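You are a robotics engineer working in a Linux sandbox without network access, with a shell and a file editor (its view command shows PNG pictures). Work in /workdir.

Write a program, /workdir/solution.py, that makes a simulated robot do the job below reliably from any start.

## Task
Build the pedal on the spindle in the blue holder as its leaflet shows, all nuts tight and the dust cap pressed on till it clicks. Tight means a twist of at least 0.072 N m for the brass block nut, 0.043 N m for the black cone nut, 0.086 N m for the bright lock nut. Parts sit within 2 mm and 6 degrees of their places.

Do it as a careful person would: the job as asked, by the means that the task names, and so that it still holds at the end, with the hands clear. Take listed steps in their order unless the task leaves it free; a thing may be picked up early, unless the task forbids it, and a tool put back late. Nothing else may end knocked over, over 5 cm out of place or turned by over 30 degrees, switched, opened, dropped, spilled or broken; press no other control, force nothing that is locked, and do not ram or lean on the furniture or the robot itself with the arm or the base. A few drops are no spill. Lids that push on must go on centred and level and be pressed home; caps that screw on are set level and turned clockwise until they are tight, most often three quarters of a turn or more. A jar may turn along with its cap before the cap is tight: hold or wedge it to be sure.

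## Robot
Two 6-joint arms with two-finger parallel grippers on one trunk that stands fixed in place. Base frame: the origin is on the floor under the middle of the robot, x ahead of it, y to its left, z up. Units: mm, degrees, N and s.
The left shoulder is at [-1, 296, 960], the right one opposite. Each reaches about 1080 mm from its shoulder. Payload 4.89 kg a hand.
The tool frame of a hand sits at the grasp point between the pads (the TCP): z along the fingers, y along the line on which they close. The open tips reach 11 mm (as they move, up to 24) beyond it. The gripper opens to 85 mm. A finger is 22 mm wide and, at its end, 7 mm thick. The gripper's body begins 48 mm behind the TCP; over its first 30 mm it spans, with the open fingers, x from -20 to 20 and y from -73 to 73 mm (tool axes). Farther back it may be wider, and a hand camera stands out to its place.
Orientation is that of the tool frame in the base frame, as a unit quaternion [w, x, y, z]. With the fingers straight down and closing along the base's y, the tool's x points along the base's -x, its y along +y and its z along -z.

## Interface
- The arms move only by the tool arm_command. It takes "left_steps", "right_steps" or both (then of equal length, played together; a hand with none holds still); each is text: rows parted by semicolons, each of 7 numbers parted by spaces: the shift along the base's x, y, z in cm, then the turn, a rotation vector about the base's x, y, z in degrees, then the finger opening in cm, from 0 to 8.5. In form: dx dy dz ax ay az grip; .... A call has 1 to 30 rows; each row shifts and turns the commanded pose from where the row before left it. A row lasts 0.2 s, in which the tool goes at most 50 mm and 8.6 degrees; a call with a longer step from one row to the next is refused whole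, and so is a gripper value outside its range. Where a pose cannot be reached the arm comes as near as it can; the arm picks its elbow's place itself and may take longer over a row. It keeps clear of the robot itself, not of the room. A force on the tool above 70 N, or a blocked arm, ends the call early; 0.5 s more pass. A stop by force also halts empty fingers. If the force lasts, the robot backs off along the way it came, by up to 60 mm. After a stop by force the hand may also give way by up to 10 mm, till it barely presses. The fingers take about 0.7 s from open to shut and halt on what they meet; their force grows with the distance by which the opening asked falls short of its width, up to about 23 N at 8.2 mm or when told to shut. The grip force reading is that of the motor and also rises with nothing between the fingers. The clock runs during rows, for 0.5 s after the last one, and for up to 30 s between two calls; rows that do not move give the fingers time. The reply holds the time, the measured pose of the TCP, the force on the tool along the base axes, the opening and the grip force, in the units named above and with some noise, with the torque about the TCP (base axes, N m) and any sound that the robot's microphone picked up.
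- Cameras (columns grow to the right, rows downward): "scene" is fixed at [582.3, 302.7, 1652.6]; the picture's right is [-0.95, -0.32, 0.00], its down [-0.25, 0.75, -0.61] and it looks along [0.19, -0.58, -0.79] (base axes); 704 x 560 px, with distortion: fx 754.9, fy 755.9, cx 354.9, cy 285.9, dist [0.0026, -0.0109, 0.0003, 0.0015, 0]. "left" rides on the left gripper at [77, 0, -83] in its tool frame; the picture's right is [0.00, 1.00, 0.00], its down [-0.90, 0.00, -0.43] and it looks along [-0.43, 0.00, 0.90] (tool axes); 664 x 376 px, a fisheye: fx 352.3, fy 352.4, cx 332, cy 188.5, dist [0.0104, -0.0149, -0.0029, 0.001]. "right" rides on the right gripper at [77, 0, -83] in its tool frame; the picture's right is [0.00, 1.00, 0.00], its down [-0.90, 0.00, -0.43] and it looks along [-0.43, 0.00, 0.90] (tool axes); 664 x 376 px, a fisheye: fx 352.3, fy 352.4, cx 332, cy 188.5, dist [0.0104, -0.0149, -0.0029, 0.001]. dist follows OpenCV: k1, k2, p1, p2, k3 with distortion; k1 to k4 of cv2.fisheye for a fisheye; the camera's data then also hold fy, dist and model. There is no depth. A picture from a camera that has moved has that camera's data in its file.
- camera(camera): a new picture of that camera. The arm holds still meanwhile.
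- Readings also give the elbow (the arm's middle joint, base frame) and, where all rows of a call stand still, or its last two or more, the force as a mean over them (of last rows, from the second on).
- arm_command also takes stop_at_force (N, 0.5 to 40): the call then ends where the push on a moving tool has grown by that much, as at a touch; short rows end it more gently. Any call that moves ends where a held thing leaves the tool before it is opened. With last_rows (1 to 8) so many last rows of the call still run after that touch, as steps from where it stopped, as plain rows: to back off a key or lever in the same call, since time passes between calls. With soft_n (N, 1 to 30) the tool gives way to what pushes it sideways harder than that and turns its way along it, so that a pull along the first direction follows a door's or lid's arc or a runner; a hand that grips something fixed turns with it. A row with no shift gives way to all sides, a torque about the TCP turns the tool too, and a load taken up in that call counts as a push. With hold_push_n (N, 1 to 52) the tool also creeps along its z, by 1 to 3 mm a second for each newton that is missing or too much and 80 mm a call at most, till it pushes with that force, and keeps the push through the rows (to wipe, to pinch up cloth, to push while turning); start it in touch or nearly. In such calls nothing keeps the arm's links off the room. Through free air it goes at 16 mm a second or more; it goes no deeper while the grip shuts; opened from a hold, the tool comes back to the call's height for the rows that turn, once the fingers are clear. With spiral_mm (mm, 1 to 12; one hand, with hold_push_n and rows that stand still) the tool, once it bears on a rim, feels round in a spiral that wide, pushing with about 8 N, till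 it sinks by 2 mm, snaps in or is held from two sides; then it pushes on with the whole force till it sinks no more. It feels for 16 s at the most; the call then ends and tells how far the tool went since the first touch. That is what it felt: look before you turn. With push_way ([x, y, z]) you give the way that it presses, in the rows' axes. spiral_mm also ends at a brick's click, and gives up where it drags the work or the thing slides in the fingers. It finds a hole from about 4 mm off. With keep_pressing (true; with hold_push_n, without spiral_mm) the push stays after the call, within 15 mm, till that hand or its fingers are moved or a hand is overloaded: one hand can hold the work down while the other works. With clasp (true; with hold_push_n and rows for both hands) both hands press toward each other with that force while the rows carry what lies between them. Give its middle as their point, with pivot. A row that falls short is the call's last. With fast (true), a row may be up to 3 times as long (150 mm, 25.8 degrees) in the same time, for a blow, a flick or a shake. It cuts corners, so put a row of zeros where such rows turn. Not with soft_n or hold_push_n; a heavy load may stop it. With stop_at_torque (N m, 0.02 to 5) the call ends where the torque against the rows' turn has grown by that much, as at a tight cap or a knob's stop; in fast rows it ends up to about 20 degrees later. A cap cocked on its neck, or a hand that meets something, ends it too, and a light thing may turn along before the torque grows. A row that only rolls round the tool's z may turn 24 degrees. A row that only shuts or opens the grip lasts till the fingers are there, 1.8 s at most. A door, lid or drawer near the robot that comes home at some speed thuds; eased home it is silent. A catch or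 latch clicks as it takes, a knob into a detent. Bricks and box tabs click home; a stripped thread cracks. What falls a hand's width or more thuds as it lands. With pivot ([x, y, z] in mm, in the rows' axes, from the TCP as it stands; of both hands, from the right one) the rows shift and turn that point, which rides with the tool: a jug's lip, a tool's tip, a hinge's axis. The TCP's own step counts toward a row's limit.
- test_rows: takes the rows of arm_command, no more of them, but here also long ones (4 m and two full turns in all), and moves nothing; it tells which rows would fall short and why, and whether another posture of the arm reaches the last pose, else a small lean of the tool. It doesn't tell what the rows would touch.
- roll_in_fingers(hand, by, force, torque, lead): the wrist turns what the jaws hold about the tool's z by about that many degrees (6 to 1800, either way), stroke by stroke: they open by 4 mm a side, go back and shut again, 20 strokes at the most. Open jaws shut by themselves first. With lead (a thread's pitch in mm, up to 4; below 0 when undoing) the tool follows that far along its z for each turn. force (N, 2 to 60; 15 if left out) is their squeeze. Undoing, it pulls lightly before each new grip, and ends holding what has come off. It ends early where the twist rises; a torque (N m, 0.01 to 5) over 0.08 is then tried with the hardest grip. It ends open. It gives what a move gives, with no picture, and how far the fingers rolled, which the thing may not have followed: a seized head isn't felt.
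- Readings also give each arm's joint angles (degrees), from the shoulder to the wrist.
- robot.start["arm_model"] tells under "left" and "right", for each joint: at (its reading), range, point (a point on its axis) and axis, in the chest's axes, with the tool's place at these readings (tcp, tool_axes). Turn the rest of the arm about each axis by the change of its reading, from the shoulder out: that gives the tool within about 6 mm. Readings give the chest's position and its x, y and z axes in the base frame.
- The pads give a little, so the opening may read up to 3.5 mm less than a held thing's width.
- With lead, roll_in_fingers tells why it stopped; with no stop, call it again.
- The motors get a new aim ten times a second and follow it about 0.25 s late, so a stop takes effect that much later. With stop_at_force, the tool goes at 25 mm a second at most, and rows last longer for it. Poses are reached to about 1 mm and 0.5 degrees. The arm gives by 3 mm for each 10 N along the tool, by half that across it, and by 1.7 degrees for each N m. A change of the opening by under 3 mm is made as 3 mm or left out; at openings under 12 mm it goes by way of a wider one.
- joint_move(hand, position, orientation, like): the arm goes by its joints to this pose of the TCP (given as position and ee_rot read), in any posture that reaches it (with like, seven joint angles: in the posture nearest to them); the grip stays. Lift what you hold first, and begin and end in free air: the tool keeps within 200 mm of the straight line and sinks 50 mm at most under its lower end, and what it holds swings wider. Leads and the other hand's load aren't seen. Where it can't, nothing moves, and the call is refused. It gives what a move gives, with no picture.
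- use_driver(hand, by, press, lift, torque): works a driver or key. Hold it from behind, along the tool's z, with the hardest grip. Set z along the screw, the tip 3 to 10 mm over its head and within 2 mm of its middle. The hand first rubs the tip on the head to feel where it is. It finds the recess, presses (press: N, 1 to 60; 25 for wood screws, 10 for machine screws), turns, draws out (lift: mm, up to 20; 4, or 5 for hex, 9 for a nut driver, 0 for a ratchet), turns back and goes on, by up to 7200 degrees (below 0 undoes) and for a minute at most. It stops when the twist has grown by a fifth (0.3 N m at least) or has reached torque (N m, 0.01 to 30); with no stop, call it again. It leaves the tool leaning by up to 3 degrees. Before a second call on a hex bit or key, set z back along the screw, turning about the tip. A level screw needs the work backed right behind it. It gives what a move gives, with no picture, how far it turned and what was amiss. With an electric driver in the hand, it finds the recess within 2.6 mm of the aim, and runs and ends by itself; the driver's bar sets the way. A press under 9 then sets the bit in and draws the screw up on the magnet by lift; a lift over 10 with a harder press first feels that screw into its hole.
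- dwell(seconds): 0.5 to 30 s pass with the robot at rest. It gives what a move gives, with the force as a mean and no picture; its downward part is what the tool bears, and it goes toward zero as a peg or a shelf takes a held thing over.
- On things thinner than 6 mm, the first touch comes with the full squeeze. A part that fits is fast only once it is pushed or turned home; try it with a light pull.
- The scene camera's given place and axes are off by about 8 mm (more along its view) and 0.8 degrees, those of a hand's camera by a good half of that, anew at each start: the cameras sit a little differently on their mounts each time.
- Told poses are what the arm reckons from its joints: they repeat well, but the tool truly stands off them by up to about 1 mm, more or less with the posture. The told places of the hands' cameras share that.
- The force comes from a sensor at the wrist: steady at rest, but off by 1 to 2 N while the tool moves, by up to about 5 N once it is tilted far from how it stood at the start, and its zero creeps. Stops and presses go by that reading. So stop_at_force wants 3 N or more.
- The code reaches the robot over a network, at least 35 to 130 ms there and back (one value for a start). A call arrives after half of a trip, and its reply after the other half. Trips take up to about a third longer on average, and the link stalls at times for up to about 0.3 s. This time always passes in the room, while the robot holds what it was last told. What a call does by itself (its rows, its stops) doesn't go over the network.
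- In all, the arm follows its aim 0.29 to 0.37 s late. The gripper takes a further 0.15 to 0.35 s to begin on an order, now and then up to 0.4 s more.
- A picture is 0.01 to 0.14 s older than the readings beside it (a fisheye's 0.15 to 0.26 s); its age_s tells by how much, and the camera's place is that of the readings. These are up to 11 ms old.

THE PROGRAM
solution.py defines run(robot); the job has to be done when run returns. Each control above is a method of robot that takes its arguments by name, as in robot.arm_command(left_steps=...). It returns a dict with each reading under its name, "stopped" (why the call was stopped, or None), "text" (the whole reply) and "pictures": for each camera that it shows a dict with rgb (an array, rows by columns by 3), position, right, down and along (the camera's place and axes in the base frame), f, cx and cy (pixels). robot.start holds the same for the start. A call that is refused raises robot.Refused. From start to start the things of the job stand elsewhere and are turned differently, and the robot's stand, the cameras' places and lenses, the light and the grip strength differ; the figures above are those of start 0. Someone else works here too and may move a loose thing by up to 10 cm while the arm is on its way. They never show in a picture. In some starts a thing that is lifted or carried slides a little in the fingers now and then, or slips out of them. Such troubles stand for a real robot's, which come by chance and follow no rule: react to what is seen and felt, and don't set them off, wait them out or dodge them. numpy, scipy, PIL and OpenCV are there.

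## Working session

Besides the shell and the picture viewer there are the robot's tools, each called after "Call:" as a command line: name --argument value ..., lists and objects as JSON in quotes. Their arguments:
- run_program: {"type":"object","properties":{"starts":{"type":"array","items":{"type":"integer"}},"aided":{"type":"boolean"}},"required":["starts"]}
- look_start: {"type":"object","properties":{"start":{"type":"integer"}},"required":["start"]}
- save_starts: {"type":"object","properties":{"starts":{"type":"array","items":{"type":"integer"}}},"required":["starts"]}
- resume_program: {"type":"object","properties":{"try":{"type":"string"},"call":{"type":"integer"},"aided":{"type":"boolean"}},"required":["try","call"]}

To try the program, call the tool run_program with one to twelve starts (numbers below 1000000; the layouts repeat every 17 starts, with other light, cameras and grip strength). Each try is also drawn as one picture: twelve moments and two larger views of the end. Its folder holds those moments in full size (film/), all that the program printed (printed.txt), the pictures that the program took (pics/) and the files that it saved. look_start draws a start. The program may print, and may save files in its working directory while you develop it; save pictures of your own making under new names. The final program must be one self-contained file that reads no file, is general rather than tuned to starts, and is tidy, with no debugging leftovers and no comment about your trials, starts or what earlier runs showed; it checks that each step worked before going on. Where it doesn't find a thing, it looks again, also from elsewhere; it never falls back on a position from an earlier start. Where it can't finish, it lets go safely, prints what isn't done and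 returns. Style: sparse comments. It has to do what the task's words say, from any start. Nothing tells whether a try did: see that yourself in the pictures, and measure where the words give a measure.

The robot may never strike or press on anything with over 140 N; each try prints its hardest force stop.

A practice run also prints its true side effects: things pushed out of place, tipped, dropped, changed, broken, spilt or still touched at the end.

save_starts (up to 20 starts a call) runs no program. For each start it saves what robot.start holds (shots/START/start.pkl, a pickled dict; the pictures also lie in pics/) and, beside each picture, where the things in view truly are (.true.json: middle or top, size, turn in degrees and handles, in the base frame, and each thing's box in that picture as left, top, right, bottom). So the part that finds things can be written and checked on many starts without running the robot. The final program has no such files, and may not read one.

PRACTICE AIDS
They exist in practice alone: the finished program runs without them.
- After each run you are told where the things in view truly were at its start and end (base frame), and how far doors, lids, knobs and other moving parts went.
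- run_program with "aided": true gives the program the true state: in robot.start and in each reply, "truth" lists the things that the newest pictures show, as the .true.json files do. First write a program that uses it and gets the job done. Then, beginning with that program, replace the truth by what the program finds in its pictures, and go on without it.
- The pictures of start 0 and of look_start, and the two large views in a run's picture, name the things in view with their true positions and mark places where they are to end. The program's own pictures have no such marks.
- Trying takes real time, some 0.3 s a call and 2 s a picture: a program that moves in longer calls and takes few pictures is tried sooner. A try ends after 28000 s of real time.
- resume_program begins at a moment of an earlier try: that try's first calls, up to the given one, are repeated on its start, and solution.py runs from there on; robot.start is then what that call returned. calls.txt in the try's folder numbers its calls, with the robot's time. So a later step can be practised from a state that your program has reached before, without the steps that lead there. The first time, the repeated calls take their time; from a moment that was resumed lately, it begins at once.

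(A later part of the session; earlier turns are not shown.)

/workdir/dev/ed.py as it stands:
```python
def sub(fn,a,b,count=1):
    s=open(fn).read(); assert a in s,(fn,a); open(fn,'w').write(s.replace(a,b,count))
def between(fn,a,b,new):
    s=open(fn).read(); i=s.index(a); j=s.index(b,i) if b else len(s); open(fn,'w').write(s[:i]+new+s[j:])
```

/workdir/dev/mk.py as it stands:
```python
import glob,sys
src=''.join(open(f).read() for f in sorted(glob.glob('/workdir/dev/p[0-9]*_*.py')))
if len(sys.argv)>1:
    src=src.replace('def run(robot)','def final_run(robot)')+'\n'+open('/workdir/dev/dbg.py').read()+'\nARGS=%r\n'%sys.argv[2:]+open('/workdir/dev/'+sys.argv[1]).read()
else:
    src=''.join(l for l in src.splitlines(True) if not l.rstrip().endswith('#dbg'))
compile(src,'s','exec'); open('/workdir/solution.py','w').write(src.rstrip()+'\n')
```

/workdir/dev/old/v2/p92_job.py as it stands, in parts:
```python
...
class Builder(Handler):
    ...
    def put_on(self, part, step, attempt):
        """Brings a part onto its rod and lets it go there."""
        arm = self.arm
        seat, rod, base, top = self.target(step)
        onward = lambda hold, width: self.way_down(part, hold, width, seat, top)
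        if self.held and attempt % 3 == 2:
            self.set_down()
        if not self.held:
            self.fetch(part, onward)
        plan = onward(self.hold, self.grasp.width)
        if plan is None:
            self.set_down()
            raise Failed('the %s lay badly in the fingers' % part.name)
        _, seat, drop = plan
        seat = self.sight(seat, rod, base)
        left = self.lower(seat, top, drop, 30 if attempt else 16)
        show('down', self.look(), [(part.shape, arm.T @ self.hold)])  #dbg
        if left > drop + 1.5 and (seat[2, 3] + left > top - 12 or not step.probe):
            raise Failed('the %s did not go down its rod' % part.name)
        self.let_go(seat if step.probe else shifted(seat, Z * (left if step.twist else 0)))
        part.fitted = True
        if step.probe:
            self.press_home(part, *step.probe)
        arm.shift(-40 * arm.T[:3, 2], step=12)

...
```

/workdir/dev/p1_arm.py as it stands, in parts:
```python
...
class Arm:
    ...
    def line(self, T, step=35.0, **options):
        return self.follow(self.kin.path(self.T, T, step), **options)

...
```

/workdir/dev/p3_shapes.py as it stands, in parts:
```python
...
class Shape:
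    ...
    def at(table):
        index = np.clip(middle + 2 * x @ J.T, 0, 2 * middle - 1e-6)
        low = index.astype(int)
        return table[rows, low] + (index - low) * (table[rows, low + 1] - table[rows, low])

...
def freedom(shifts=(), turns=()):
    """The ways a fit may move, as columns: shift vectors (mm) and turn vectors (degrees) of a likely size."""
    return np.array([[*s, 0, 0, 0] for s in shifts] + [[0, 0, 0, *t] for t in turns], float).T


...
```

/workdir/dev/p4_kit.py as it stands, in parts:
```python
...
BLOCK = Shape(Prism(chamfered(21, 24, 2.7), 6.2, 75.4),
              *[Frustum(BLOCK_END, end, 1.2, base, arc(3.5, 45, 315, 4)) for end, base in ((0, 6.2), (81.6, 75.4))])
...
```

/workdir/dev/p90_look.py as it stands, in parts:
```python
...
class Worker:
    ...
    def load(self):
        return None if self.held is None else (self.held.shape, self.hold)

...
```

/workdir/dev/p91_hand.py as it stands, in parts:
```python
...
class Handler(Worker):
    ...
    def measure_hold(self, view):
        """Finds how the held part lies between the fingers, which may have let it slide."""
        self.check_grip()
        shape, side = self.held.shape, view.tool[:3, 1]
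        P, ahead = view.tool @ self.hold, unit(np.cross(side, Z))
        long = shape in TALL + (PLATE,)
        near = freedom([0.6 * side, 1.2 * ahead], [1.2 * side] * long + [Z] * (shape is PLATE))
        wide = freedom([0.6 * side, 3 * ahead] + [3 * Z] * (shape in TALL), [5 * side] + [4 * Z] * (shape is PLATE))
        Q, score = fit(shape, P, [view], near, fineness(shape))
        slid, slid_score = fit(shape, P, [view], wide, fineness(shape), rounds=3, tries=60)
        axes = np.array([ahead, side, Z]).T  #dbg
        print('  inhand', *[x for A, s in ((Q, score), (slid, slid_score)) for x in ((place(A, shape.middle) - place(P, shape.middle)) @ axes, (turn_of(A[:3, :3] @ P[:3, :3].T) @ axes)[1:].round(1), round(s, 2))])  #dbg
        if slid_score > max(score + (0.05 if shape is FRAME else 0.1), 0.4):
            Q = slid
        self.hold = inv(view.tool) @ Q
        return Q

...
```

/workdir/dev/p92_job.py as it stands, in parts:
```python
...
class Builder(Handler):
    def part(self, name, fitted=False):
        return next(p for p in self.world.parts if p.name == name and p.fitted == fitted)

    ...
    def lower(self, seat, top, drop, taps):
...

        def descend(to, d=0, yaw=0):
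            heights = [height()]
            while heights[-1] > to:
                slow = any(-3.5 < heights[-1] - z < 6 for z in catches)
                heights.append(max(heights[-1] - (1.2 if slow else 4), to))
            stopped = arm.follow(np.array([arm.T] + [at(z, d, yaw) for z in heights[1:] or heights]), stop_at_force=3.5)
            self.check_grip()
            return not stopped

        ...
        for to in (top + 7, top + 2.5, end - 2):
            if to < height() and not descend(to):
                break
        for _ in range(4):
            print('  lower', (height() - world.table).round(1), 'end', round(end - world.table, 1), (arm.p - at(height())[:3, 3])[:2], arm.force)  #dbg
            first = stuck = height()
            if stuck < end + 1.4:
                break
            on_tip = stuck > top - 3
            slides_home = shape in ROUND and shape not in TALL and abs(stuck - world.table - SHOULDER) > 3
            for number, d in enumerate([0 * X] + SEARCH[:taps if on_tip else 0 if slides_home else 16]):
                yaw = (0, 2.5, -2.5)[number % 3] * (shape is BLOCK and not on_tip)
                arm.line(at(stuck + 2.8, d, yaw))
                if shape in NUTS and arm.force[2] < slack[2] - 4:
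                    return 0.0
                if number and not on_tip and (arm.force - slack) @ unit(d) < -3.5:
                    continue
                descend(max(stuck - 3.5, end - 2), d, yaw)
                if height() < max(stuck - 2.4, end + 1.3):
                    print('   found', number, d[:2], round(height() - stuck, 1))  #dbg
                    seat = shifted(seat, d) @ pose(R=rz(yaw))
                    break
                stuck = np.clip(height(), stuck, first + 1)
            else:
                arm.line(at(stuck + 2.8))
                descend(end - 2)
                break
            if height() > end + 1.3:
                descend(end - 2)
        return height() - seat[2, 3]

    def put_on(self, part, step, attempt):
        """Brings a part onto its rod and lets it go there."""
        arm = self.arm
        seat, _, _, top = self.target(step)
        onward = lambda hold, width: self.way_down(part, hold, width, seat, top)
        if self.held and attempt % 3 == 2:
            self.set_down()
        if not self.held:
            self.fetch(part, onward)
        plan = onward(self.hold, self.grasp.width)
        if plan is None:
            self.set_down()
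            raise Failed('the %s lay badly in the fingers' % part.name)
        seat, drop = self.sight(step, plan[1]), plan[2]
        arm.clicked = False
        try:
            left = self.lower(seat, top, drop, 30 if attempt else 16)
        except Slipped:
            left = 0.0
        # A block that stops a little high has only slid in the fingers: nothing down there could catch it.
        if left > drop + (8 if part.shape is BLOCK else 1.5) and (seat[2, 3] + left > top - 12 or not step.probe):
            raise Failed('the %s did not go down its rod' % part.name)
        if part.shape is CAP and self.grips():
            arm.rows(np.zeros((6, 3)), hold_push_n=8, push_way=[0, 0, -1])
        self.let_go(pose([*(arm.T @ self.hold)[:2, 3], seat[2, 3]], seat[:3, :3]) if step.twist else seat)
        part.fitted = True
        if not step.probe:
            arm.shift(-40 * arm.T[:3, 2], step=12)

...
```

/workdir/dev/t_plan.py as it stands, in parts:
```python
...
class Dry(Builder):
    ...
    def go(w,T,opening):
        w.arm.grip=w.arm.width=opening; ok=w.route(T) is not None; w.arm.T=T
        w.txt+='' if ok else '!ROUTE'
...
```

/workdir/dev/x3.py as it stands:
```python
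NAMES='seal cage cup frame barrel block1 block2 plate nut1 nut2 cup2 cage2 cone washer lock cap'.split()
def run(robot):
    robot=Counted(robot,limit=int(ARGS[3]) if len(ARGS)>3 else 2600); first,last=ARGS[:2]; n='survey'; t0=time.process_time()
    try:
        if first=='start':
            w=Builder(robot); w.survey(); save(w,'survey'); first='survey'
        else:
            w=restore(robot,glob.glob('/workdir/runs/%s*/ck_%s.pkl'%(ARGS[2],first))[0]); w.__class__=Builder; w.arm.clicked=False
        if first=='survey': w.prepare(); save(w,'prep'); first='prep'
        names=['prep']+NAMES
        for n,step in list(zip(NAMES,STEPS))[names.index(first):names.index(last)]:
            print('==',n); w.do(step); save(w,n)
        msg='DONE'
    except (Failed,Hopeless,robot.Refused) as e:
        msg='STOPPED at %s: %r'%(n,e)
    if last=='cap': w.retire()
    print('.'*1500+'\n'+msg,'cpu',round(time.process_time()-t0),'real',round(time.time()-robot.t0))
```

```bash
cd /workdir; for d in runs/0[2-4][0-9]_*; do [ -f $d/printed.txt ] && awk '/== plate/,/== nut1/' $d/printed.txt | grep "lower\|found" | awk -v d=$d '$1=="lower" && $2>$4+1.4 {printf "%s %s", d, $0; getline; print "      ", $0}' ; done | cut -c1-150 | head -40; echo; for d in runs/0[2-4][0-9]_*; do [ -f $d/printed.txt ] && awk '/== frame/,/== barrel/' $d/printed.txt | grep "lower\|found" | awk -v d=$d '$1=="lower" && $2>$4+1.4 {printf "%s %s", d, $0; getline; print "      ", $0}' ; done | cut -c1-150 | head -40
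```

```text
runs/028_start21   lower 41.0 end 33.6 [ 0.39 -0.41] [0.  0.5 0.4]          found 2 [0.4  0.69] -3.5
runs/028_start21   lower 36.8 end 33.6 [0.49 0.29] [ 0.4  0.7 -0.3]         lower 36.9 end 33.6 [ 0.96 -0.15] [0.7 0.5 0.3]
runs/029_start20   lower 36.7 end 33.6 [-0.02  0.1 ] [0.3 0.  1.2]          found 0 [0. 0.] -3.6
runs/037_start24   lower 37.8 end 33.6 [0.48 0.56] [ 0.1 -0.1  0.2]          found 3 [-0.4   0.69] -3.1
runs/037_start26   lower 37.3 end 33.6 [ 0.37 -0.94] [ 0.6  0.6 -0.1]          found 0 [0. 0.] -3.4
runs/037_start31   lower 37.3 end 33.6 [ 0.4  -0.17] [-0.3  0.3  0.8]          found 1 [0.8 0. ] -2.6
runs/037_start33   lower 43.8 end 33.6 [-0.05 -0.15] [ 0.  -0.1  0.9]          found 11 [-1.29  0.94] -3.1
runs/037_start33   lower 39.5 end 33.6 [0.15 0.11] [-0.1 -0.5  0.9]         lower 43.3 end 33.6 [ 0.1 -0.3] [ 0.  -0.1  1.3]
runs/037_start33   lower 39.4 end 33.6 [-0.01 -0.24] [-0.2 -0.4  0.9]         lower 33.4 end 33.6 [-0.07 -0.15] [-0.2 -0.4  1. ]
runs/043_start35   lower 36.9 end 33.6 [0.43 0.5 ] [-0.7  0.5 -0.2]          found 0 [0. 0.] -3.5
runs/043_start36   lower 37.2 end 33.6 [0.34 0.23] [0.1 0.  0.2]          found 4 [-0.8  0. ] -2.6
runs/043_start38   lower 37.9 end 33.6 [-0.27 -0.51] [-0.4  1.6 -1.6]          found 2 [0.4  0.69] -2.8
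runs/043_start39   lower 37.3 end 33.6 [ 0.5  -0.27] [-0.4 -0.1 -0.3]          found 4 [-0.8  0. ] -3.6
runs/043_start47   lower 37.2 end 33.6 [0.59 0.2 ] [-0.5 -0.6 -0.2]          found 0 [0. 0.] -3.6
runs/043_start48   lower 37.5 end 33.6 [ 0.07 -0.31] [0.  0.  1.4]          found 0 [0. 0.] -3.4
runs/043_start49   lower 37.2 end 33.6 [ 0.33 -0.18] [-0.4  0.6  0.7]          found 0 [0. 0.] -3.3
runs/045_start47   lower 42.3 end 33.6 [ 0.13 -0.54] [-1.4 -0.9  0. ]          found 1 [0.8 0. ] -2.9
runs/045_start47   lower 37.8 end 33.6 [ 0.93 -0.44] [-1.2 -1.3 -1.6]         lower 41.9 end 33.6 [-0.54 -0.06] [-1.  -1.1  1. ]
runs/045_start47   lower 37.6 end 33.6 [ 0.26 -0.06] [ 0.1 -1.4 -0.3]         lower 37.4 end 33.6 [ 0.65 -0.17] [0.6 0.1 0.4]
```

```bash
cd /workdir/dev; mkdir -p old/v9; cp p*_*.py old/v9/; cat > /tmp/e1.py <<'EOF'
from ed import *
sub('p91_hand.py', "near = freedom([0.6 * side, 1.2 * ahead], [1.2 * side] * long", "near = freedom([0.6 * side, 1.2 * ahead] + [0.8 * Z] * (shape is BLOCK), [1.2 * side] * long")
sub('p92_job.py', "        def descend(to, d=0, yaw=0):", "        def descend(to, d=0, yaw=0, force=3.5):")
sub('p92_job.py', "or heights]), stop_at_force=3.5)", "or heights]), stop_at_force=force)")
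sub('p92_job.py', """            on_tip = stuck > top - 3
""", """            if shape is BLOCK and stuck < top - 24:
                # Lifting a block that binds on its shank would unseat the frame; it slides home once it is let go.
                descend(end + 1, force=8)
                print('   bound', (height() - world.table).round(1), arm.force, arm.moment)  #dbg
                return 0.0
            on_tip = stuck > top - (10 if shape is BLOCK else 3)
            lift = 1.8 if shape is BLOCK and not on_tip else 2.8
""")
sub('p92_job.py', "arm.line(at(stuck + 2.8, d, yaw))", "arm.line(at(stuck + lift, d, yaw))")
sub('p92_job.py', "arm.line(at(stuck + 2.8))", "arm.line(at(stuck + lift))")
sub('p92_job.py', """        # A block that stops a little high has only slid in the fingers: nothing down there could catch it.
        if left > drop + (8 if part.shape is BLOCK else 1.5) and""", """        if left > drop + 1.5 and""")
EOF
python /tmp/e1.py 2>&1 || PYTHONPATH=. python /tmp/e1.py; sed -n '/def lower/,/def put_on/p' p92_job.py
```

```text
Traceback (most recent call last):
  File "/tmp/e1.py", line 1, in <module>
    from ed import *
ModuleNotFoundError: No module named 'ed'
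    def lower(self, seat, top, drop, taps):
        """Brings the held part down its rod, tapping round where it catches; returns how far above its seat it ends."""
        arm, world, shape = self.arm, self.world, self.held.shape
        end, slack = seat[2, 3] + drop, arm.force
        catches = [top, end + 3] + [world.table + SHOULDER] * (shape in (CAGE, LOWER_CUP, UPPER_CUP)) + [top - 19.5] * (shape is BLOCK)
        at = lambda z, d=0, yaw=0: shifted(seat, Z * (z - seat[2, 3]) + d) @ pose(R=rz(yaw)) @ inv(self.hold)
        height = lambda: (arm.T @ self.hold)[2, 3]

        def descend(to, d=0, yaw=0, force=3.5):
            heights = [height()]
            while heights[-1] > to:
                slow = any(-3.5 < heights[-1] - z < 6 for z in catches)
                heights.append(max(heights[-1] - (1.2 if slow else 4), to))
            stopped = arm.follow(np.array([arm.T] + [at(z, d, yaw) for z in heights[1:] or heights]), stop_at_force=force)
            self.check_grip()
            return not stopped

        arm.line(at(world.table + SPINDLE_TOP + 10))
        if top - end < 6:
            # A nut goes on only a little way, so the rod's tip is first felt with its rim.
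            aside = 2.5 * arm.T[:3, 1]
            if not (descend(top + 5, aside) and descend(top - 2, aside)) and height() > top - 1.5:
                print('  rim', round(height() - top, 1))  #dbg
                self.hold = inv(arm.T) @ shifted(arm.T @ self.hold, Z * (top - height()))
            arm.line(at(top + 4, aside))
            arm.line(at(top + 3))
        for to in (top + 7, top + 2.5, end - 2):
            if to < height() and not descend(to):
                break
        for _ in range(4):
            print('  lower', (height() - world.table).round(1), 'end', round(end - world.table, 1), (arm.p - at(height())[:3, 3])[:2], arm.force)  #dbg
            first = stuck = height()
            if stuck < end + 1.4:
                break
            if shape is BLOCK and stuck < top - 24:
                # Lifting a block that binds on its shank would unseat the frame; it slides home once it is let go.
                descend(end + 1, force=8)
                print('   bound', (height() - world.table).round(1), arm.force, arm.moment)  #dbg
                return 0.0
            on_tip = stuck > top - (10 if shape is BLOCK else 3)
            lift = 1.8 if shape is BLOCK and not on_tip else 2.8
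            slides_home = shape in ROUND and shape not in TALL and abs(stuck - world.table - SHOULDER) > 3
            for number, d in enumerate([0 * X] + SEARCH[:taps if on_tip else 0 if slides_home else 16]):
                yaw = (0, 2.5, -2.5)[number % 3] * (shape is BLOCK and not on_tip)
                arm.line(at(stuck + lift, d, yaw))
                if shape in NUTS and arm.force[2] < slack[2] - 4:
                    return 0.0
                if number and not on_tip and (arm.force - slack) @ unit(d) < -3.5:
                    continue
                descend(max(stuck - 3.5, end - 2), d, yaw)
                if height() < max(stuck - 2.4, end + 1.3):
                    print('   found', number, d[:2], round(height() - stuck, 1))  #dbg
                    seat = shifted(seat, d) @ pose(R=rz(yaw))
                    break
                stuck = np.clip(height(), stuck, first + 1)
            else:
                arm.line(at(stuck + lift))
                descend(end - 2)
                break
            if height() > end + 1.3:
                descend(end - 2)
        return height() - seat[2, 3]

    def put_on(self, part, step, attempt):
```

```bash
cd /workdir/dev; cat > /tmp/e1.py <<'EOF'
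from ed import *
sub('p92_job.py', """            if stuck < end + 1.4:
                break
            if shape is BLOCK and stuck < top - 24:
                # Lifting a block that binds on its shank would unseat the frame; it slides home once it is let go.
                descend(end + 1, force=8)
                print('   bound', (height() - world.table).round(1), arm.force, arm.moment)  #dbg
                return 0.0
""", """            if stuck < end + 1.4 or on_shank():
                break
""")
sub('p92_job.py', """        height = lambda: (arm.T @ self.hold)[2, 3]

        def descend""", """        height = lambda: (arm.T @ self.hold)[2, 3]
        on_shank = lambda: shape is BLOCK and height() < top - 24

        def descend""")
sub('p92_job.py', """                descend(end - 2)
        return height() - seat[2, 3]
""", """                descend(end - 2)
        if on_shank() and height() > end + 1.4:
            # Lifting a block that binds would unseat the frame; it slides home once it is let go.
            descend(end + 1, force=8)
            print('   bound', (height() - world.table).round(1), arm.force, arm.moment)  #dbg
            return 0.0
        return height() - seat[2, 3]
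""")
EOF
PYTHONPATH=. python /tmp/e1.py; cat t_plan.py | head -40; python mk.py x3.py start plate; (timeout 500 python t_plan.py 2>&1 | cut -c1-250 | tail -30)
```

```text
from dv import *
import builtins
show=lambda *a,**k: None
def scene(s):
    fn=f'/workdir/dev/cache/scene{s}.pkl'
    class R: start=pickle.load(open(f'/workdir/shots/{s}/start.pkl','rb'))
    w=Builder(R()); world=w.world
    site,B=pickle.load(open(f'/workdir/dev/cache/site{s}.pkl','rb'))
    if not os.path.exists(fn):
        V,told,M=mv_mount(s)
        pickle.dump((M,[find_wall(V,site,side) for side in (-1,1)],find_leaflets(V,site)),open(fn,'wb'))
    w.mount,edges,world.leaflets=pickle.load(open(fn,'rb'))
    holder=site@pose(R=rz(90)); world.holder,world.site,world.table=holder,site,site[2,3]; world.fixed.append((HOLDER,holder))
    for side,edge in zip((-1,1),edges):
        if edge is not None:
            inward=-side*site[:3,1]; world.walls.append((inward,inward@site[:3,3]-edge))
    for (stands,parts),T in zip(BOARDS,B):
        world.boards.append(T); world.fixed+=[(BOARD,T),(stands,T)]; world.parts+=[Part(n,sh,T@at) for n,sh,at in parts]
    loose=[Part('frame',FRAME,None),Part('tread block',BLOCK,None),Part('tread block',BLOCK,None),Part('dust cap',CAP,None)]
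    world.parts+=loose
    for p,T in zip(loose,pickle.load(open(f'/workdir/dev/cache/world{s}.pkl','rb'))): p.T=T
    for p in loose:
        tidy_pose(p)
        if p.T[2,2]>.99: p.T=pose([*p.middle[:2],world.support(p.T[:3,3])],swing(p.T[:3,2],Z)@p.T[:3,:3])
    w.arm.T=world.site@pose([0,0,185],hand_rot(0))
    return w
def tidy_pose(p):
    if p.shape in REVERSIBLE and p.T[2,2]<0: p.T=p.T@end_for_end(p.shape)
    if p.shape in ROUND and abs(p.T[2,2])<.97: p.T=p.T@pose(R=rz(bearing(p.T[2,:2])))
class Dry(Builder):
    txt=''
    def go(w,T,opening):
        w.arm.grip=w.arm.width=opening; ok=w.route(T) is not None; w.arm.T=T
        w.txt+='' if ok else '!ROUTE'
    def locate(w,part): tidy_pose(part); part.doubtful=False
    def pick(w,part,g,opening,way):
        q=place(inv(g.G),part.shape.middle)-Z*pad_tip(g.width)
        w.txt+=' [%d w%g x%.0f d%.0f l%.0f]'%(g.pitch,g.width,q[0],-q[2],angle_between((part.T@g.G)[:3,2],-Z)); w.go(shifted(part.T@g.G,45*way),opening)
        w.arm.T=shifted(part.T@g.G,56*way+4*Z); w.held,w.hold,w.grasp=part,inv(g.G),g
    def drag(w,part,T,way,shift):
0 64s pre tread block [-108 w24.6 x26 d-6 l35] put(-230,44)179>179^0 | block@0 [-34 w21.6 x-10 d-5 l35] put(-229,44)0>0^0 [0 w24.6 x0 d-5 l0]
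1 240s pre tread block !NONE | block@87 DRAG l0 [-57 w24.6 x-18 d-12 l35] d2
2 60s 
4 44s frame@91 [31 w57.6 x-11 d7 l60]
5 64s pre tread block [67 w24.6 x14 d-10 l22] put(-230,45)0>0^0 | frame@69 [59 w57.6 x9 d4 l13] put(-230,225)0>0^0 [0 w57.6 x0 d-11 l0]
```

```bash
cd /workdir; python - <<'EOF'
import json,glob
for s in range(17):
    for f in glob.glob(f'shots/{s}/pics/*scene*.true.json')+glob.glob(f'shots/{s}/*scene*.true.json'):
        d=json.load(open(f)); d=d if isinstance(d,list) else d.get('things',d)
        print(s,[(t['name'],t.get('yaw',t.get('turn'))) for t in d if 'cone' in t['name'] or 'holder' in t['name'] or 'spindle'==t['name']]); break
EOF
grep -h "nut" runs/045_start4[789]/truth.txt | tail -3 | cut -c1-400
```

```text
0 [('black cone nut', -77.0)]
1 [('black cone nut', -95.0)]
2 [('black cone nut', -89.0)]
3 [('black cone nut', -92.0)]
4 [('black cone nut', -81.0)]
5 [('black cone nut', -90.0)]
6 [('black cone nut', -90.0)]
7 [('black cone nut', -97.0)]
8 [('black cone nut', -77.0)]
9 [('black cone nut', -96.0)]
10 [('black cone nut', -91.0)]
11 [('black cone nut', -86.0)]
12 [('black cone nut', -82.0)]
13 [('black cone nut', -92.0)]
14 [('black cone nut', -102.0)]
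15 [('black cone nut', -96.0)]
16 [('black cone nut', -110.0)]grep: runs/045_start4[789]/truth.txt: No such file or directory
```

```bash
cd /workdir; grep "choose cone" runs/*_start25/printed.txt runs/*_start42/printed.txt runs/043*/printed.txt | cut -c1-200; cat runs/047_start59/printed.txt runs/047_start56/printed.txt; grep -n "stop\|70" runs/047_start56/calls.txt | grep -v "^[0-9]*:[0-9]* [0-9.]* s \(arm_command\|camera\)$" | head
```

```text
runs/029_start25/printed.txt:  choose cone nut 96 (-0.4, 13, 'pitch', -35, 'on pad', array([-6.1,  0. , -3.3]), 103, 23, array([0., 0., 1.]))
runs/043_start42/printed.txt:  choose cone nut 96 (-0.1, 13, 'pitch', -35, 'on pad', array([-6.1,  0. , -3.3]), 43, 23, array([0., 0., 1.]))
runs/043_start35/printed.txt:  choose cone nut 96 (-0.5, 13, 'pitch', -35, 'on pad', array([-6.1,  0. , -3.3]), 85, 23, array([0., 0., 1.]))
runs/043_start36/printed.txt:  choose cone nut 96 (-0.5, 13, 'pitch', -35, 'on pad', array([-6.1,  0. , -3.3]), 90, 23, array([0., 0., 1.]))
runs/043_start38/printed.txt:  choose cone nut 96 (-0.4, 13, 'pitch', -35, 'on pad', array([-6.1,  0. , -3.3]), 99, 23, array([0., 0., 1.]))
runs/043_start39/printed.txt:  choose cone nut 96 (-0.5, 13, 'pitch', -35, 'on pad', array([-6.1,  0. , -3.3]), 90, 23, array([0., 0., 1.]))
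runs/043_start42/printed.txt:  choose cone nut 96 (-0.1, 13, 'pitch', -35, 'on pad', array([-6.1,  0. , -3.3]), 43, 23, array([0., 0., 1.]))
runs/043_start47/printed.txt:  choose cone nut 96 (-0.5, 13, 'pitch', -35, 'on pad', array([-6.1,  0. , -3.3]), 88, 23, array([0., 0., 1.]))
runs/043_start48/printed.txt:  choose cone nut 96 (-0.4, 13, 'pitch', -35, 'on pad', array([-6.1,  0. , -3.3]), 78, 23, array([0., 0., 1.]))
runs/043_start49/printed.txt:  choose cone nut 96 (-0.5, 13, 'pitch', -35, 'on pad', array([-6.1,  0. , -3.3]), 84, 23, array([0., 0., 1.]))
runs/043_start51/printed.txt:  choose cone nut 96 (-0.1, 13, 'pitch', -35, 'on pad', array([-6.1,  0. , -3.3]), 103, 23, array([0., 0., 1.]))
Trying again: the tread block did not go down its rod
The pedal is built.
The pedal is built.
```

```bash
cd /workdir/dev; python mk.py x3.py start cap
```

```text
(no output)
```

Call:
run_program --starts '[52,55,56,57,59,63,64,65,66,68]' --aided true

```text
start 52: the program ran to its end; ended at 1698 s after 1008 calls; force stops 0; side effects: none; picture: runs/054_start52/film.png
truly, at the start (base frame, mm): dust seal middle [460.0, -609.0, 759.0], turned -95.0 degrees; ball cage middle [466.0, -544.0, 759.0], turned -95.0 degrees; ball cage middle [595.0, -490.0, 759.0], turned -95.0 degrees; pedal cup middle [523.0, -614.0, 762.0], turned -95.0 degrees; pedal cup middle [528.0, -549.0, 758.0], turned -95.0 degrees; pedal cage frame middle [744.0, -386.0, 790.0], turned -127.0 degrees; chrome barrel middle [635.0, -255.0, 792.0], turned -98.0 degrees; tread block middle [835.0, -397.0, 781.0], turned -145.0 degrees; tread block middle [729.0, -364.0, 754.0], turned -37.0 degrees; outer end plate middle [718.0, -169.0, 759.0], turned -98.0 degrees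; spindle washer middle [585.0, -619.0, 758.0], turned -95.0 degrees; brass block nut middle [598.0, -121.0, 761.0], turned -98.0 degrees; brass block nut middle [590.0, -181.0, 761.0], turned -98.0 degrees; black cone nut middle [590.0, -554.0, 761.0], turned -95.0 degrees; bright lock nut middle [651.0, -614.0, 760.0], turned -95.0 degrees; black dust cap middle [678.0, -140.0, 761.0], turned 67.0 degrees
truly, at the end (base frame, mm): dust seal middle [675.0, -364.0, 772.0], turned -78.0 degrees; ball cage middle [675.0, -365.0, 776.0], turned -84.0 degrees; ball cage middle [676.0, -365.0, 863.0], turned -92.0 degrees; pedal cup middle [676.0, -365.0, 779.0], turned -67.0 degrees; pedal cup middle [676.0, -365.0, 860.0], turned -91.0 degrees; pedal cage frame middle [676.0, -365.0, 824.0], turned 89.0 degrees; chrome barrel middle [676.0, -364.0, 820.0], turned -100.0 degrees; tread block middle [676.0, -340.0, 820.0], turned -91.0 degrees; tread block middle [676.0, -391.0, 820.0], turned -90.0 degrees; outer end plate middle [676.0, -365.0, 862.0], turned 89.0 degrees; spindle washer middle [675.0, -365.0, 876.0], turned -120.0 degrees; brass block nut middle [675.0, -391.0, 868.0], turned -164.0 degrees; brass block nut middle [676.0, -339.0, 868.0], turned -48.0 degrees; black cone nut middle [675.0, -365.0, 871.0], turned -91.0 degrees; bright lock nut middle [675.0, -365.0, 880.0], turned -98.0 degrees; black dust cap middle [675.0, -365.0, 877.0], turned 68.0 degrees
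0 13.3
  stroke 13 z 136.6 dz 0.0 14 True 13.3 [ 0.3  3.7 -0.5] 0.15
   nut [-0.07 -0.1  -0.03] -2.8 0.55
  twist [0.16 0.18 0.15 0.16] 0.01 12.0 13.3
  stroke 14 z 136.5 dz 0.0 14 True 13.3 [ 0.   0.2 -0.1] 0.17
CK lock call 958 1612.8
== cap
  inspect dust cap [ 677.79 -139.72  761.05] [-0.31 -0.21  0.4 ] tilt 0.0 [0.66, 0.39] 0.66
  choose dust cap 336 (0.0, 25.8, 'pitch', 0, 'on pad', array([ 0. ,  0. , -7.1]), 90, 35.8, array([0., 0., 1.]))
  pre dust cap [0.08 0.21 0.  ] 0.7
  width 26.0 25.8 [0.43 0.31 0.73] [ 0.23 -0.01  2.26]
  inhand [-0.1   0.34 -0.  ] [-0.1  0. ] 0.62 [ 2.59  0.45 -2.49] [16. -0.] 0.48
  rod 28 [-0.14  0.54] 0.7
  lower 125.2 end 126.0 [-0.54 -0.4 ] [0.2 0.1 2.5]
  cap True [-0.24  0.09 -0.37] [ 0.33  0.16 -0.29] 26.0
  press 12 [ 0.76 -0.21 -0.1 ] [-1.9  -0.47 12.75]
  !! 1001 ['heard: snap']
  press 18 [-0.04 -0.31 -1.2 ] [-1.05  0.39 18.2 ]
  press 24 [-0.04 -0.31 -1.2 ] [-2.38  0.44 24.98]
  sunk 1.0 True
CK cap call 1006 1693.2
................................................................................................................................................................................................................................................................................................................................................................................................................................................................................................................................................................................................................................................................................................................................................................................................................................................................................................................................................................................................................................................................................................................................................................................................................................................................................................................................................................................................................................................................................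............................................................................
DONE cpu 154 real 1891

start 55: the program ran to its end; ended at 1974 s after 1196 calls; force stops 0; side effects: none; picture: runs/054_start55/film.png
truly, at the start (base frame, mm): dust seal middle [691.0, -578.0, 759.0], turned -81.0 degrees; ball cage middle [681.0, -514.0, 759.0], turned -81.0 degrees; ball cage middle [794.0, -429.0, 759.0], turned -81.0 degrees; pedal cup middle [753.0, -568.0, 762.0], turned -81.0 degrees; pedal cup middle [743.0, -503.0, 758.0], turned -81.0 degrees; pedal cage frame middle [747.0, -191.0, 753.0], turned -3.0 degrees; chrome barrel middle [741.0, -207.0, 792.0], turned -92.0 degrees; tread block middle [593.0, -115.0, 781.0], turned -94.0 degrees; tread block middle [872.0, -63.0, 790.0], turned 103.0 degrees; outer end plate middle [814.0, -112.0, 759.0], turned -92.0 degrees; spindle washer middle [815.0, -558.0, 758.0], turned -81.0 degrees; brass block nut middle [690.0, -78.0, 761.0], turned -92.0 degrees; brass block nut middle [688.0, -138.0, 761.0], turned -92.0 degrees; black cone nut middle [804.0, -494.0, 761.0], turned -81.0 degrees; bright lock nut middle [877.0, -537.0, 760.0], turned -81.0 degrees; black dust cap middle [844.0, -332.0, 752.0], turned -53.0 degrees
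truly, at the end (base frame, mm): dust seal middle [775.0, -315.0, 772.0], turned -76.0 degrees; ball cage middle [775.0, -315.0, 776.0], turned -53.0 degrees; ball cage middle [776.0, -315.0, 863.0], turned -22.0 degrees; pedal cup middle [775.0, -315.0, 779.0], turned -76.0 degrees; pedal cup middle [775.0, -315.0, 860.0], turned -79.0 degrees; pedal cage frame middle [776.0, -315.0, 824.0], turned -92.0 degrees; chrome barrel middle [775.0, -315.0, 820.0], turned -90.0 degrees; tread block middle [775.0, -341.0, 820.0], turned -93.0 degrees; tread block middle [776.0, -290.0, 820.0], turned 88.0 degrees; outer end plate middle [776.0, -315.0, 862.0], turned -92.0 degrees; spindle washer middle [775.0, -315.0, 876.0], turned -89.0 degrees; brass block nut middle [776.0, -289.0, 868.0], turned -110.0 degrees; brass block nut middle [775.0, -341.0, 868.0], turned 130.0 degrees; black cone nut middle [775.0, -315.0, 871.0], turned -90.0 degrees; bright lock nut middle [775.0, -315.0, 880.0], turned -88.0 degrees; black dust cap middle [775.0, -315.0, 877.0], turned -99.0 degrees
ist [0.18 0.18 0.24 0.22] 0.003 12.0 12.4
  stroke 9 z 136.7 dz 0.0 14 True 12.4 [-0.3  2.4  2.5] 0.22
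CK lock call 1142 1859.3
== cap
  inspect dust cap [ 843.25 -331.39  752.05] [ 0.02 -0.51  0.05] tilt 0.0 [0.62, 0.4] 0.6
  choose dust cap 336 (0.5, 25.8, 'pitch', 0, 'on pad', array([ 0. ,  0. , -7.1]), 135, 35.8, array([0., 0., 1.]))
  pre dust cap [-0.29  0.06  0.  ] 0.65
  width 26.0 25.8 [-0.86  0.14  0.03] [ 1.2  -0.18  1.65]
  inhand [-0.11  0.78 -0.  ] [ 0.1 -0. ] 0.65 [-0.12  0.79  0.02] [ 0. -0.] 0.65
  rod 28 [-0.11  0.22] 0.74
  lower 127.2 end 126.0 [ 0.05 -0.18] [ 0.2 -0.4  1.1]
  cap True [ 0.22  0.07 -0.37] [ 0.86 -0.25  1.43] 26.0
  press 12 [0.52 0.87 0.  ] [-0.41  0.25 10.49]
  press 18 [ 0.42  0.67 -0.2 ] [-0.06  0.38 16.28]
  press 24 [ 0.32  0.77 -0.4 ] [-0.64  0.5  22.66]
  !! 1189 ['heard: snap']
  press 30 [ 0.02  0.37 -1.4 ] [-3.87 -1.63 28.6 ]
  press 36 [-0.08  0.37 -1.5 ] [-1.34  0.12 33.72]
  sunk 1.0 True
CK cap call 1194 1969.2
............................................................................................................................................................................................................................................................................................................................................................................................................................................................................................................................................................................................................................................................................................................................................................................................................................................................................................................................................................................................................................................................................................................................................................................................................................................................................................................................................................................................................................................................................................................................................................
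DONE cpu 127 real 2021

start 56: the program ran to its end; ended at 1699 s after 1006 calls; force stops 0; side effects: none; picture: runs/054_start56/film.png
truly, at the start (base frame, mm): dust seal middle [621.0, -572.0, 759.0], turned -90.0 degrees; ball cage middle [621.0, -507.0, 759.0], turned -90.0 degrees; ball cage middle [746.0, -443.0, 759.0], turned -90.0 degrees; pedal cup middle [684.0, -572.0, 762.0], turned -90.0 degrees; pedal cup middle [684.0, -507.0, 758.0], turned -90.0 degrees; pedal cage frame middle [849.0, -161.0, 770.0], turned -85.0 degrees; chrome barrel middle [623.0, -195.0, 792.0], turned -91.0 degrees; tread block middle [600.0, -244.0, 751.0], turned -9.0 degrees; tread block middle [844.0, -254.0, 781.0], turned 152.0 degrees; outer end plate middle [696.0, -100.0, 759.0], turned -91.0 degrees; spindle washer middle [746.0, -573.0, 758.0], turned -90.0 degrees; brass block nut middle [571.0, -67.0, 761.0], turned -91.0 degrees; brass block nut middle [570.0, -127.0, 761.0], turned -91.0 degrees; black cone nut middle [746.0, -508.0, 761.0], turned -90.0 degrees; bright lock nut middle [811.0, -563.0, 760.0], turned -90.0 degrees; black dust cap middle [573.0, -362.0, 752.0], turned -161.0 degrees
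truly, at the end (base frame, mm): dust seal middle [675.0, -315.0, 772.0], turned -90.0 degrees; ball cage middle [675.0, -315.0, 776.0], turned -89.0 degrees; pedal cup middle [675.0, -315.0, 779.0], turned -89.0 degrees; pedal cup middle [676.0, -315.0, 860.0], turned -84.0 degrees; pedal cage frame middle [675.0, -315.0, 824.0], turned -92.0 degrees; chrome barrel middle [675.0, -314.0, 820.0], turned -86.0 degrees; tread block middle [676.0, -289.0, 820.0], turned 91.0 degrees; tread block middle [675.0, -341.0, 820.0], turned 90.0 degrees; outer end plate middle [676.0, -315.0, 862.0], turned 88.0 degrees; spindle washer middle [675.0, -315.0, 876.0], turned -114.0 degrees; brass block nut middle [675.0, -341.0, 868.0], turned 148.0 degrees; brass block nut middle [676.0, -289.0, 868.0], turned -51.0 degrees; black cone nut middle [675.0, -315.0, 871.0], turned -90.0 degrees; bright lock nut middle [675.0, -315.0, 880.0], turned -103.0 degrees; black dust cap middle [675.0, -315.0, 877.0], turned -162.0 degrees; block board middle [670.0, -134.0, 754.0], turned -91.0 degrees
  0.1 -0.2] 0.2
   nut [-0.01 -0.02 -0.1 ] -6.5 0.52
  twist [0.19 0.24 0.22] 0.01 12.1 12.8
  stroke 11 z 136.8 dz 0.0 10 True 12.8 [-0.2  0.  -0.3] 0.23
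CK lock call 955 1612.2
== cap
  inspect dust cap [ 571.74 -361.86  752.65] [-0.48 -0.17 -0.54] tilt 0.0 [0.66, 0.39] 0.65
  choose dust cap 336 (0.0, 25.8, 'pitch', 0, 'on pad', array([ 0. ,  0. , -7.1]), 90, 35.8, array([0., 0., 1.]))
  pre dust cap [ 0.09 -0.27  0.  ] 0.69
  width 25.5 25.8 [-0.53 -0.87 -0.47] [ 0.54 -0.06 -0.26]
  inhand [-0.67  0.68 -0.  ] [-0.  0.] 0.71 [-0.66  0.68 -0.01] [-0.  0.] 0.71
  rod 28 [-0.56  0.15] 0.7
  lower 127.3 end 126.0 [ 0.01 -0.65] [ 0.5 -0.4 -0.6]
  cap True [-0.07 -0.09  0.43] [ 0.75 -0.05 -0.51] 26.0
  press 12 [ 0.33  0.21 -0.2 ] [-0.44 -0.02 12.45]
  press 18 [ 0.43  0.21 -0.2 ] [-0.73 -0.08 18.71]
  !! 999 ['heard: snap']
  press 24 [ 0.23  0.01 -1.4 ] [-2.44 -0.61 23.19]
  press 30 [ 0.23  0.01 -1.4 ] [-3.71 -0.67 30.16]
  sunk 1.1 True
CK cap call 1004 1693.9
............................................................................................................................................................................................................................................................................................................................................................................................................................................................................................................................................................................................................................................................................................................................................................................................................................................................................................................................................................................................................................................................................................................................................................................................................................................................................................................................................................................................................................................................................................................................................................
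DONE cpu 131 real 1823

start 57: the program ran to its end; ended at 1544 s after 923 calls; force stops 0; side effects: none; picture: runs/054_start57/film.png
truly, at the start (base frame, mm): dust seal middle [530.0, -642.0, 759.0], turned -90.0 degrees; ball cage middle [530.0, -577.0, 759.0], turned -90.0 degrees; ball cage middle [654.0, -512.0, 759.0], turned -90.0 degrees; pedal cup middle [593.0, -642.0, 762.0], turned -90.0 degrees; pedal cup middle [593.0, -577.0, 758.0], turned -90.0 degrees; pedal cage frame middle [812.0, -455.0, 790.0], turned 166.0 degrees; chrome barrel middle [715.0, -290.0, 792.0], turned -92.0 degrees; tread block middle [786.0, -399.0, 781.0], turned -37.0 degrees; tread block middle [546.0, -231.0, 781.0], turned -114.0 degrees; outer end plate middle [788.0, -196.0, 759.0], turned -92.0 degrees; spindle washer middle [655.0, -642.0, 758.0], turned -90.0 degrees; brass block nut middle [665.0, -161.0, 761.0], turned -92.0 degrees; brass block nut middle [662.0, -221.0, 761.0], turned -92.0 degrees; black cone nut middle [655.0, -577.0, 761.0], turned -90.0 degrees; bright lock nut middle [720.0, -632.0, 760.0], turned -90.0 degrees; black dust cap middle [851.0, -391.0, 752.0], turned 140.0 degrees
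truly, at the end (base frame, mm): dust seal middle [725.0, -415.0, 772.0], turned -74.0 degrees; ball cage middle [725.0, -415.0, 776.0], turned -98.0 degrees; pedal cup middle [725.0, -415.0, 779.0], turned -74.0 degrees; pedal cup middle [726.0, -415.0, 860.0], turned -86.0 degrees; pedal cage frame middle [726.0, -415.0, 824.0], turned 91.0 degrees; chrome barrel middle [726.0, -415.0, 820.0], turned -92.0 degrees; tread block middle [725.0, -389.0, 820.0], turned -87.0 degrees; tread block middle [727.0, -441.0, 820.0], turned -88.0 degrees; outer end plate middle [725.0, -415.0, 862.0], turned -89.0 degrees; brass block nut middle [725.0, -389.0, 868.0], turned 77.0 degrees; brass block nut middle [726.0, -441.0, 868.0], turned -110.0 degrees; black cone nut middle [725.0, -415.0, 871.0], turned -91.0 degrees; bright lock nut middle [725.0, -415.0, 880.0], turned -107.0 degrees; black dust cap middle [725.0, -415.0, 877.0], turned 139.0 degrees; bearing board middle [624.0, -577.0, 750.0], turned -90.0 degrees; block board middle [762.0, -230.0, 754.0], turned -92.0 degrees
12.5
  stroke 9 z 137.2 dz -0.1 24 True 12.5 [ 0.6 -0.6 -0.7] 0.2
   nut [-0.35 -0.37 -0.19] 2.7 0.61
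  twist [0.18 0.23 0.22] -0.013 11.9 12.5
  stroke 10 z 137.0 dz 0.0 10 True 12.5 [ 3.   2.9 -0.8] 0.21
CK lock call 873 1461.6
== cap
  inspect dust cap [ 850.38 -391.54  752.45] [-0.59 -0.01  0.03] tilt 0.0 [0.64, 0.38] 0.64
  choose dust cap 336 (0.0, 25.8, 'pitch', 0, 'on pad', array([ 0. ,  0. , -7.1]), 90, 35.8, array([0., 0., 1.]))
  pre dust cap [ 0.2  -0.05  0.  ] 0.58
  width 26.1 25.8 [-0.58  0.49  0.03] [-0.24 -0.08 -0.65]
  inhand [ 0.16  0.74 -0.  ] [ 0.3 -0. ] 0.63 [-0.04  0.76  0.3 ] [ 0.2 -0. ] 0.63
  rod 28 [-0.35  0.58] 0.73
  lower 125.4 end 126.0 [-0.01 -0.29] [-0.4 -0.1 -0.4]
  cap True [0.49 0.42 0.03] [-0.55 -0.09 -0.41] 26.1
  press 12 [-0.01  0.12  0.  ] [-2.48  0.36 13.24]
  !! 916 ['heard: snap']
  press 18 [-0.71  0.22 -1.2 ] [-1.69  1.34 18.44]
  press 24 [-0.71  0.52 -1.3 ] [-1.47 -0.87 25.15]
  sunk 1.0 True
CK cap call 921 1539.3
............................................................................................................................................................................................................................................................................................................................................................................................................................................................................................................................................................................................................................................................................................................................................................................................................................................................................................................................................................................................................................................................................................................................................................................................................................................................................................................................................................................................................................................................................................................................................................
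DONE cpu 97 real 1813

start 59: the program ran to its end; ended at 1720 s after 1005 calls; force stops 0; side effects: none; picture: runs/054_start59/film.png
truly, at the start (base frame, mm): dust seal middle [634.0, -627.0, 759.0], turned -77.0 degrees; ball cage middle [619.0, -563.0, 759.0], turned -77.0 degrees; ball cage middle [726.0, -472.0, 759.0], turned -77.0 degrees; pedal cup middle [695.0, -613.0, 762.0], turned -77.0 degrees; pedal cup middle [680.0, -549.0, 758.0], turned -77.0 degrees; pedal cage frame middle [679.0, -301.0, 764.0], turned -128.0 degrees; chrome barrel middle [701.0, -246.0, 792.0], turned -90.0 degrees; tread block middle [837.0, -318.0, 781.0], turned -170.0 degrees; tread block middle [936.0, -104.0, 752.0], turned -81.0 degrees; outer end plate middle [772.0, -150.0, 759.0], turned -90.0 degrees; spindle washer middle [755.0, -599.0, 758.0], turned -77.0 degrees; brass block nut middle [647.0, -119.0, 761.0], turned -90.0 degrees; brass block nut middle [646.0, -179.0, 761.0], turned -90.0 degrees; black cone nut middle [741.0, -535.0, 761.0], turned -77.0 degrees; bright lock nut middle [816.0, -575.0, 760.0], turned -77.0 degrees; black dust cap middle [770.0, -274.0, 761.0], turned -164.0 degrees
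truly, at the end (base frame, mm): dust seal middle [725.0, -365.0, 772.0], turned -90.0 degrees; ball cage middle [725.0, -365.0, 776.0], turned -71.0 degrees; ball cage middle [725.0, -365.0, 863.0], turned 2.0 degrees; pedal cup middle [725.0, -365.0, 779.0], turned -71.0 degrees; pedal cup middle [726.0, -365.0, 860.0], turned -66.0 degrees; pedal cage frame middle [726.0, -365.0, 824.0], turned 90.0 degrees; chrome barrel middle [725.0, -365.0, 820.0], turned -85.0 degrees; tread block middle [726.0, -391.0, 820.0], turned -90.0 degrees; tread block middle [726.0, -339.0, 820.0], turned -90.0 degrees; outer end plate middle [726.0, -365.0, 862.0], turned -90.0 degrees; spindle washer middle [725.0, -365.0, 876.0], turned -154.0 degrees; brass block nut middle [726.0, -339.0, 868.0], turned 94.0 degrees; brass block nut middle [726.0, -391.0, 868.0], turned -109.0 degrees; black cone nut middle [725.0, -365.0, 871.0], turned -30.0 degrees; bright lock nut middle [725.0, -365.0, 880.0], turned -107.0 degrees; black dust cap middle [725.0, -365.0, 877.0], turned -164.0 degrees
.54
  choose dust cap 336 (0.0, 25.8, 'pitch', 0, 'on pad', array([ 0. ,  0. , -7.1]), 90, 35.8, array([0., 0., 1.]))
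  pre dust cap [ 0.11 -0.29  0.  ] 0.6
  width 25.7 25.8 [ 0.13 -0.15 -0.41] [-0.06  0.98  0.54]
  inhand [ 0.19  0.65 -0.  ] [ 0.1 -0. ] 0.58 [ 0.57  0.64 -0.49] [ 0.3 -0. ] 0.57
  rod 28 [0.21 0.58] 0.7
  lower 126.8 end 126.0 [-0.8  -0.65] [-2.6 -1.2  0.1]
  cap True [-0.43  0.15  0.13] [-0.25  0.64  0.63] 25.7
  press 12 [ 0.87 -0.55  0.2 ] [-1.38 -0.32 10.98]
  press 18 [ 0.67 -0.45 -0.  ] [ 0.11 -0.62 17.94]
  press 24 [ 0.67 -0.45 -0.1 ] [-1.79 -0.27 24.21]
  !! 977 ['heard: snap']
  press 30 [-0.13 -0.55 -1.2 ] [-3.76 -0.99 29.04]
  press 36 [-0.33 -0.55 -1.3 ] [-0.58  0.44 36.09]
  sunk 0.8 True
  cap True [-0.13 -0.05  0.03] [-1.1  0.6  0.6] 25.7
  press 12 [ 0.17  0.25 -0.8 ] [-1.53  3.34 11.59]
  press 18 [ 0.17  0.25 -1.  ] [-3.12  3.38 18.16]
  press 24 [-0.03  0.25 -1.  ] [-0.34  6.11 23.6 ]
  sunk 1.2 True
CK cap call 1003 1714.8
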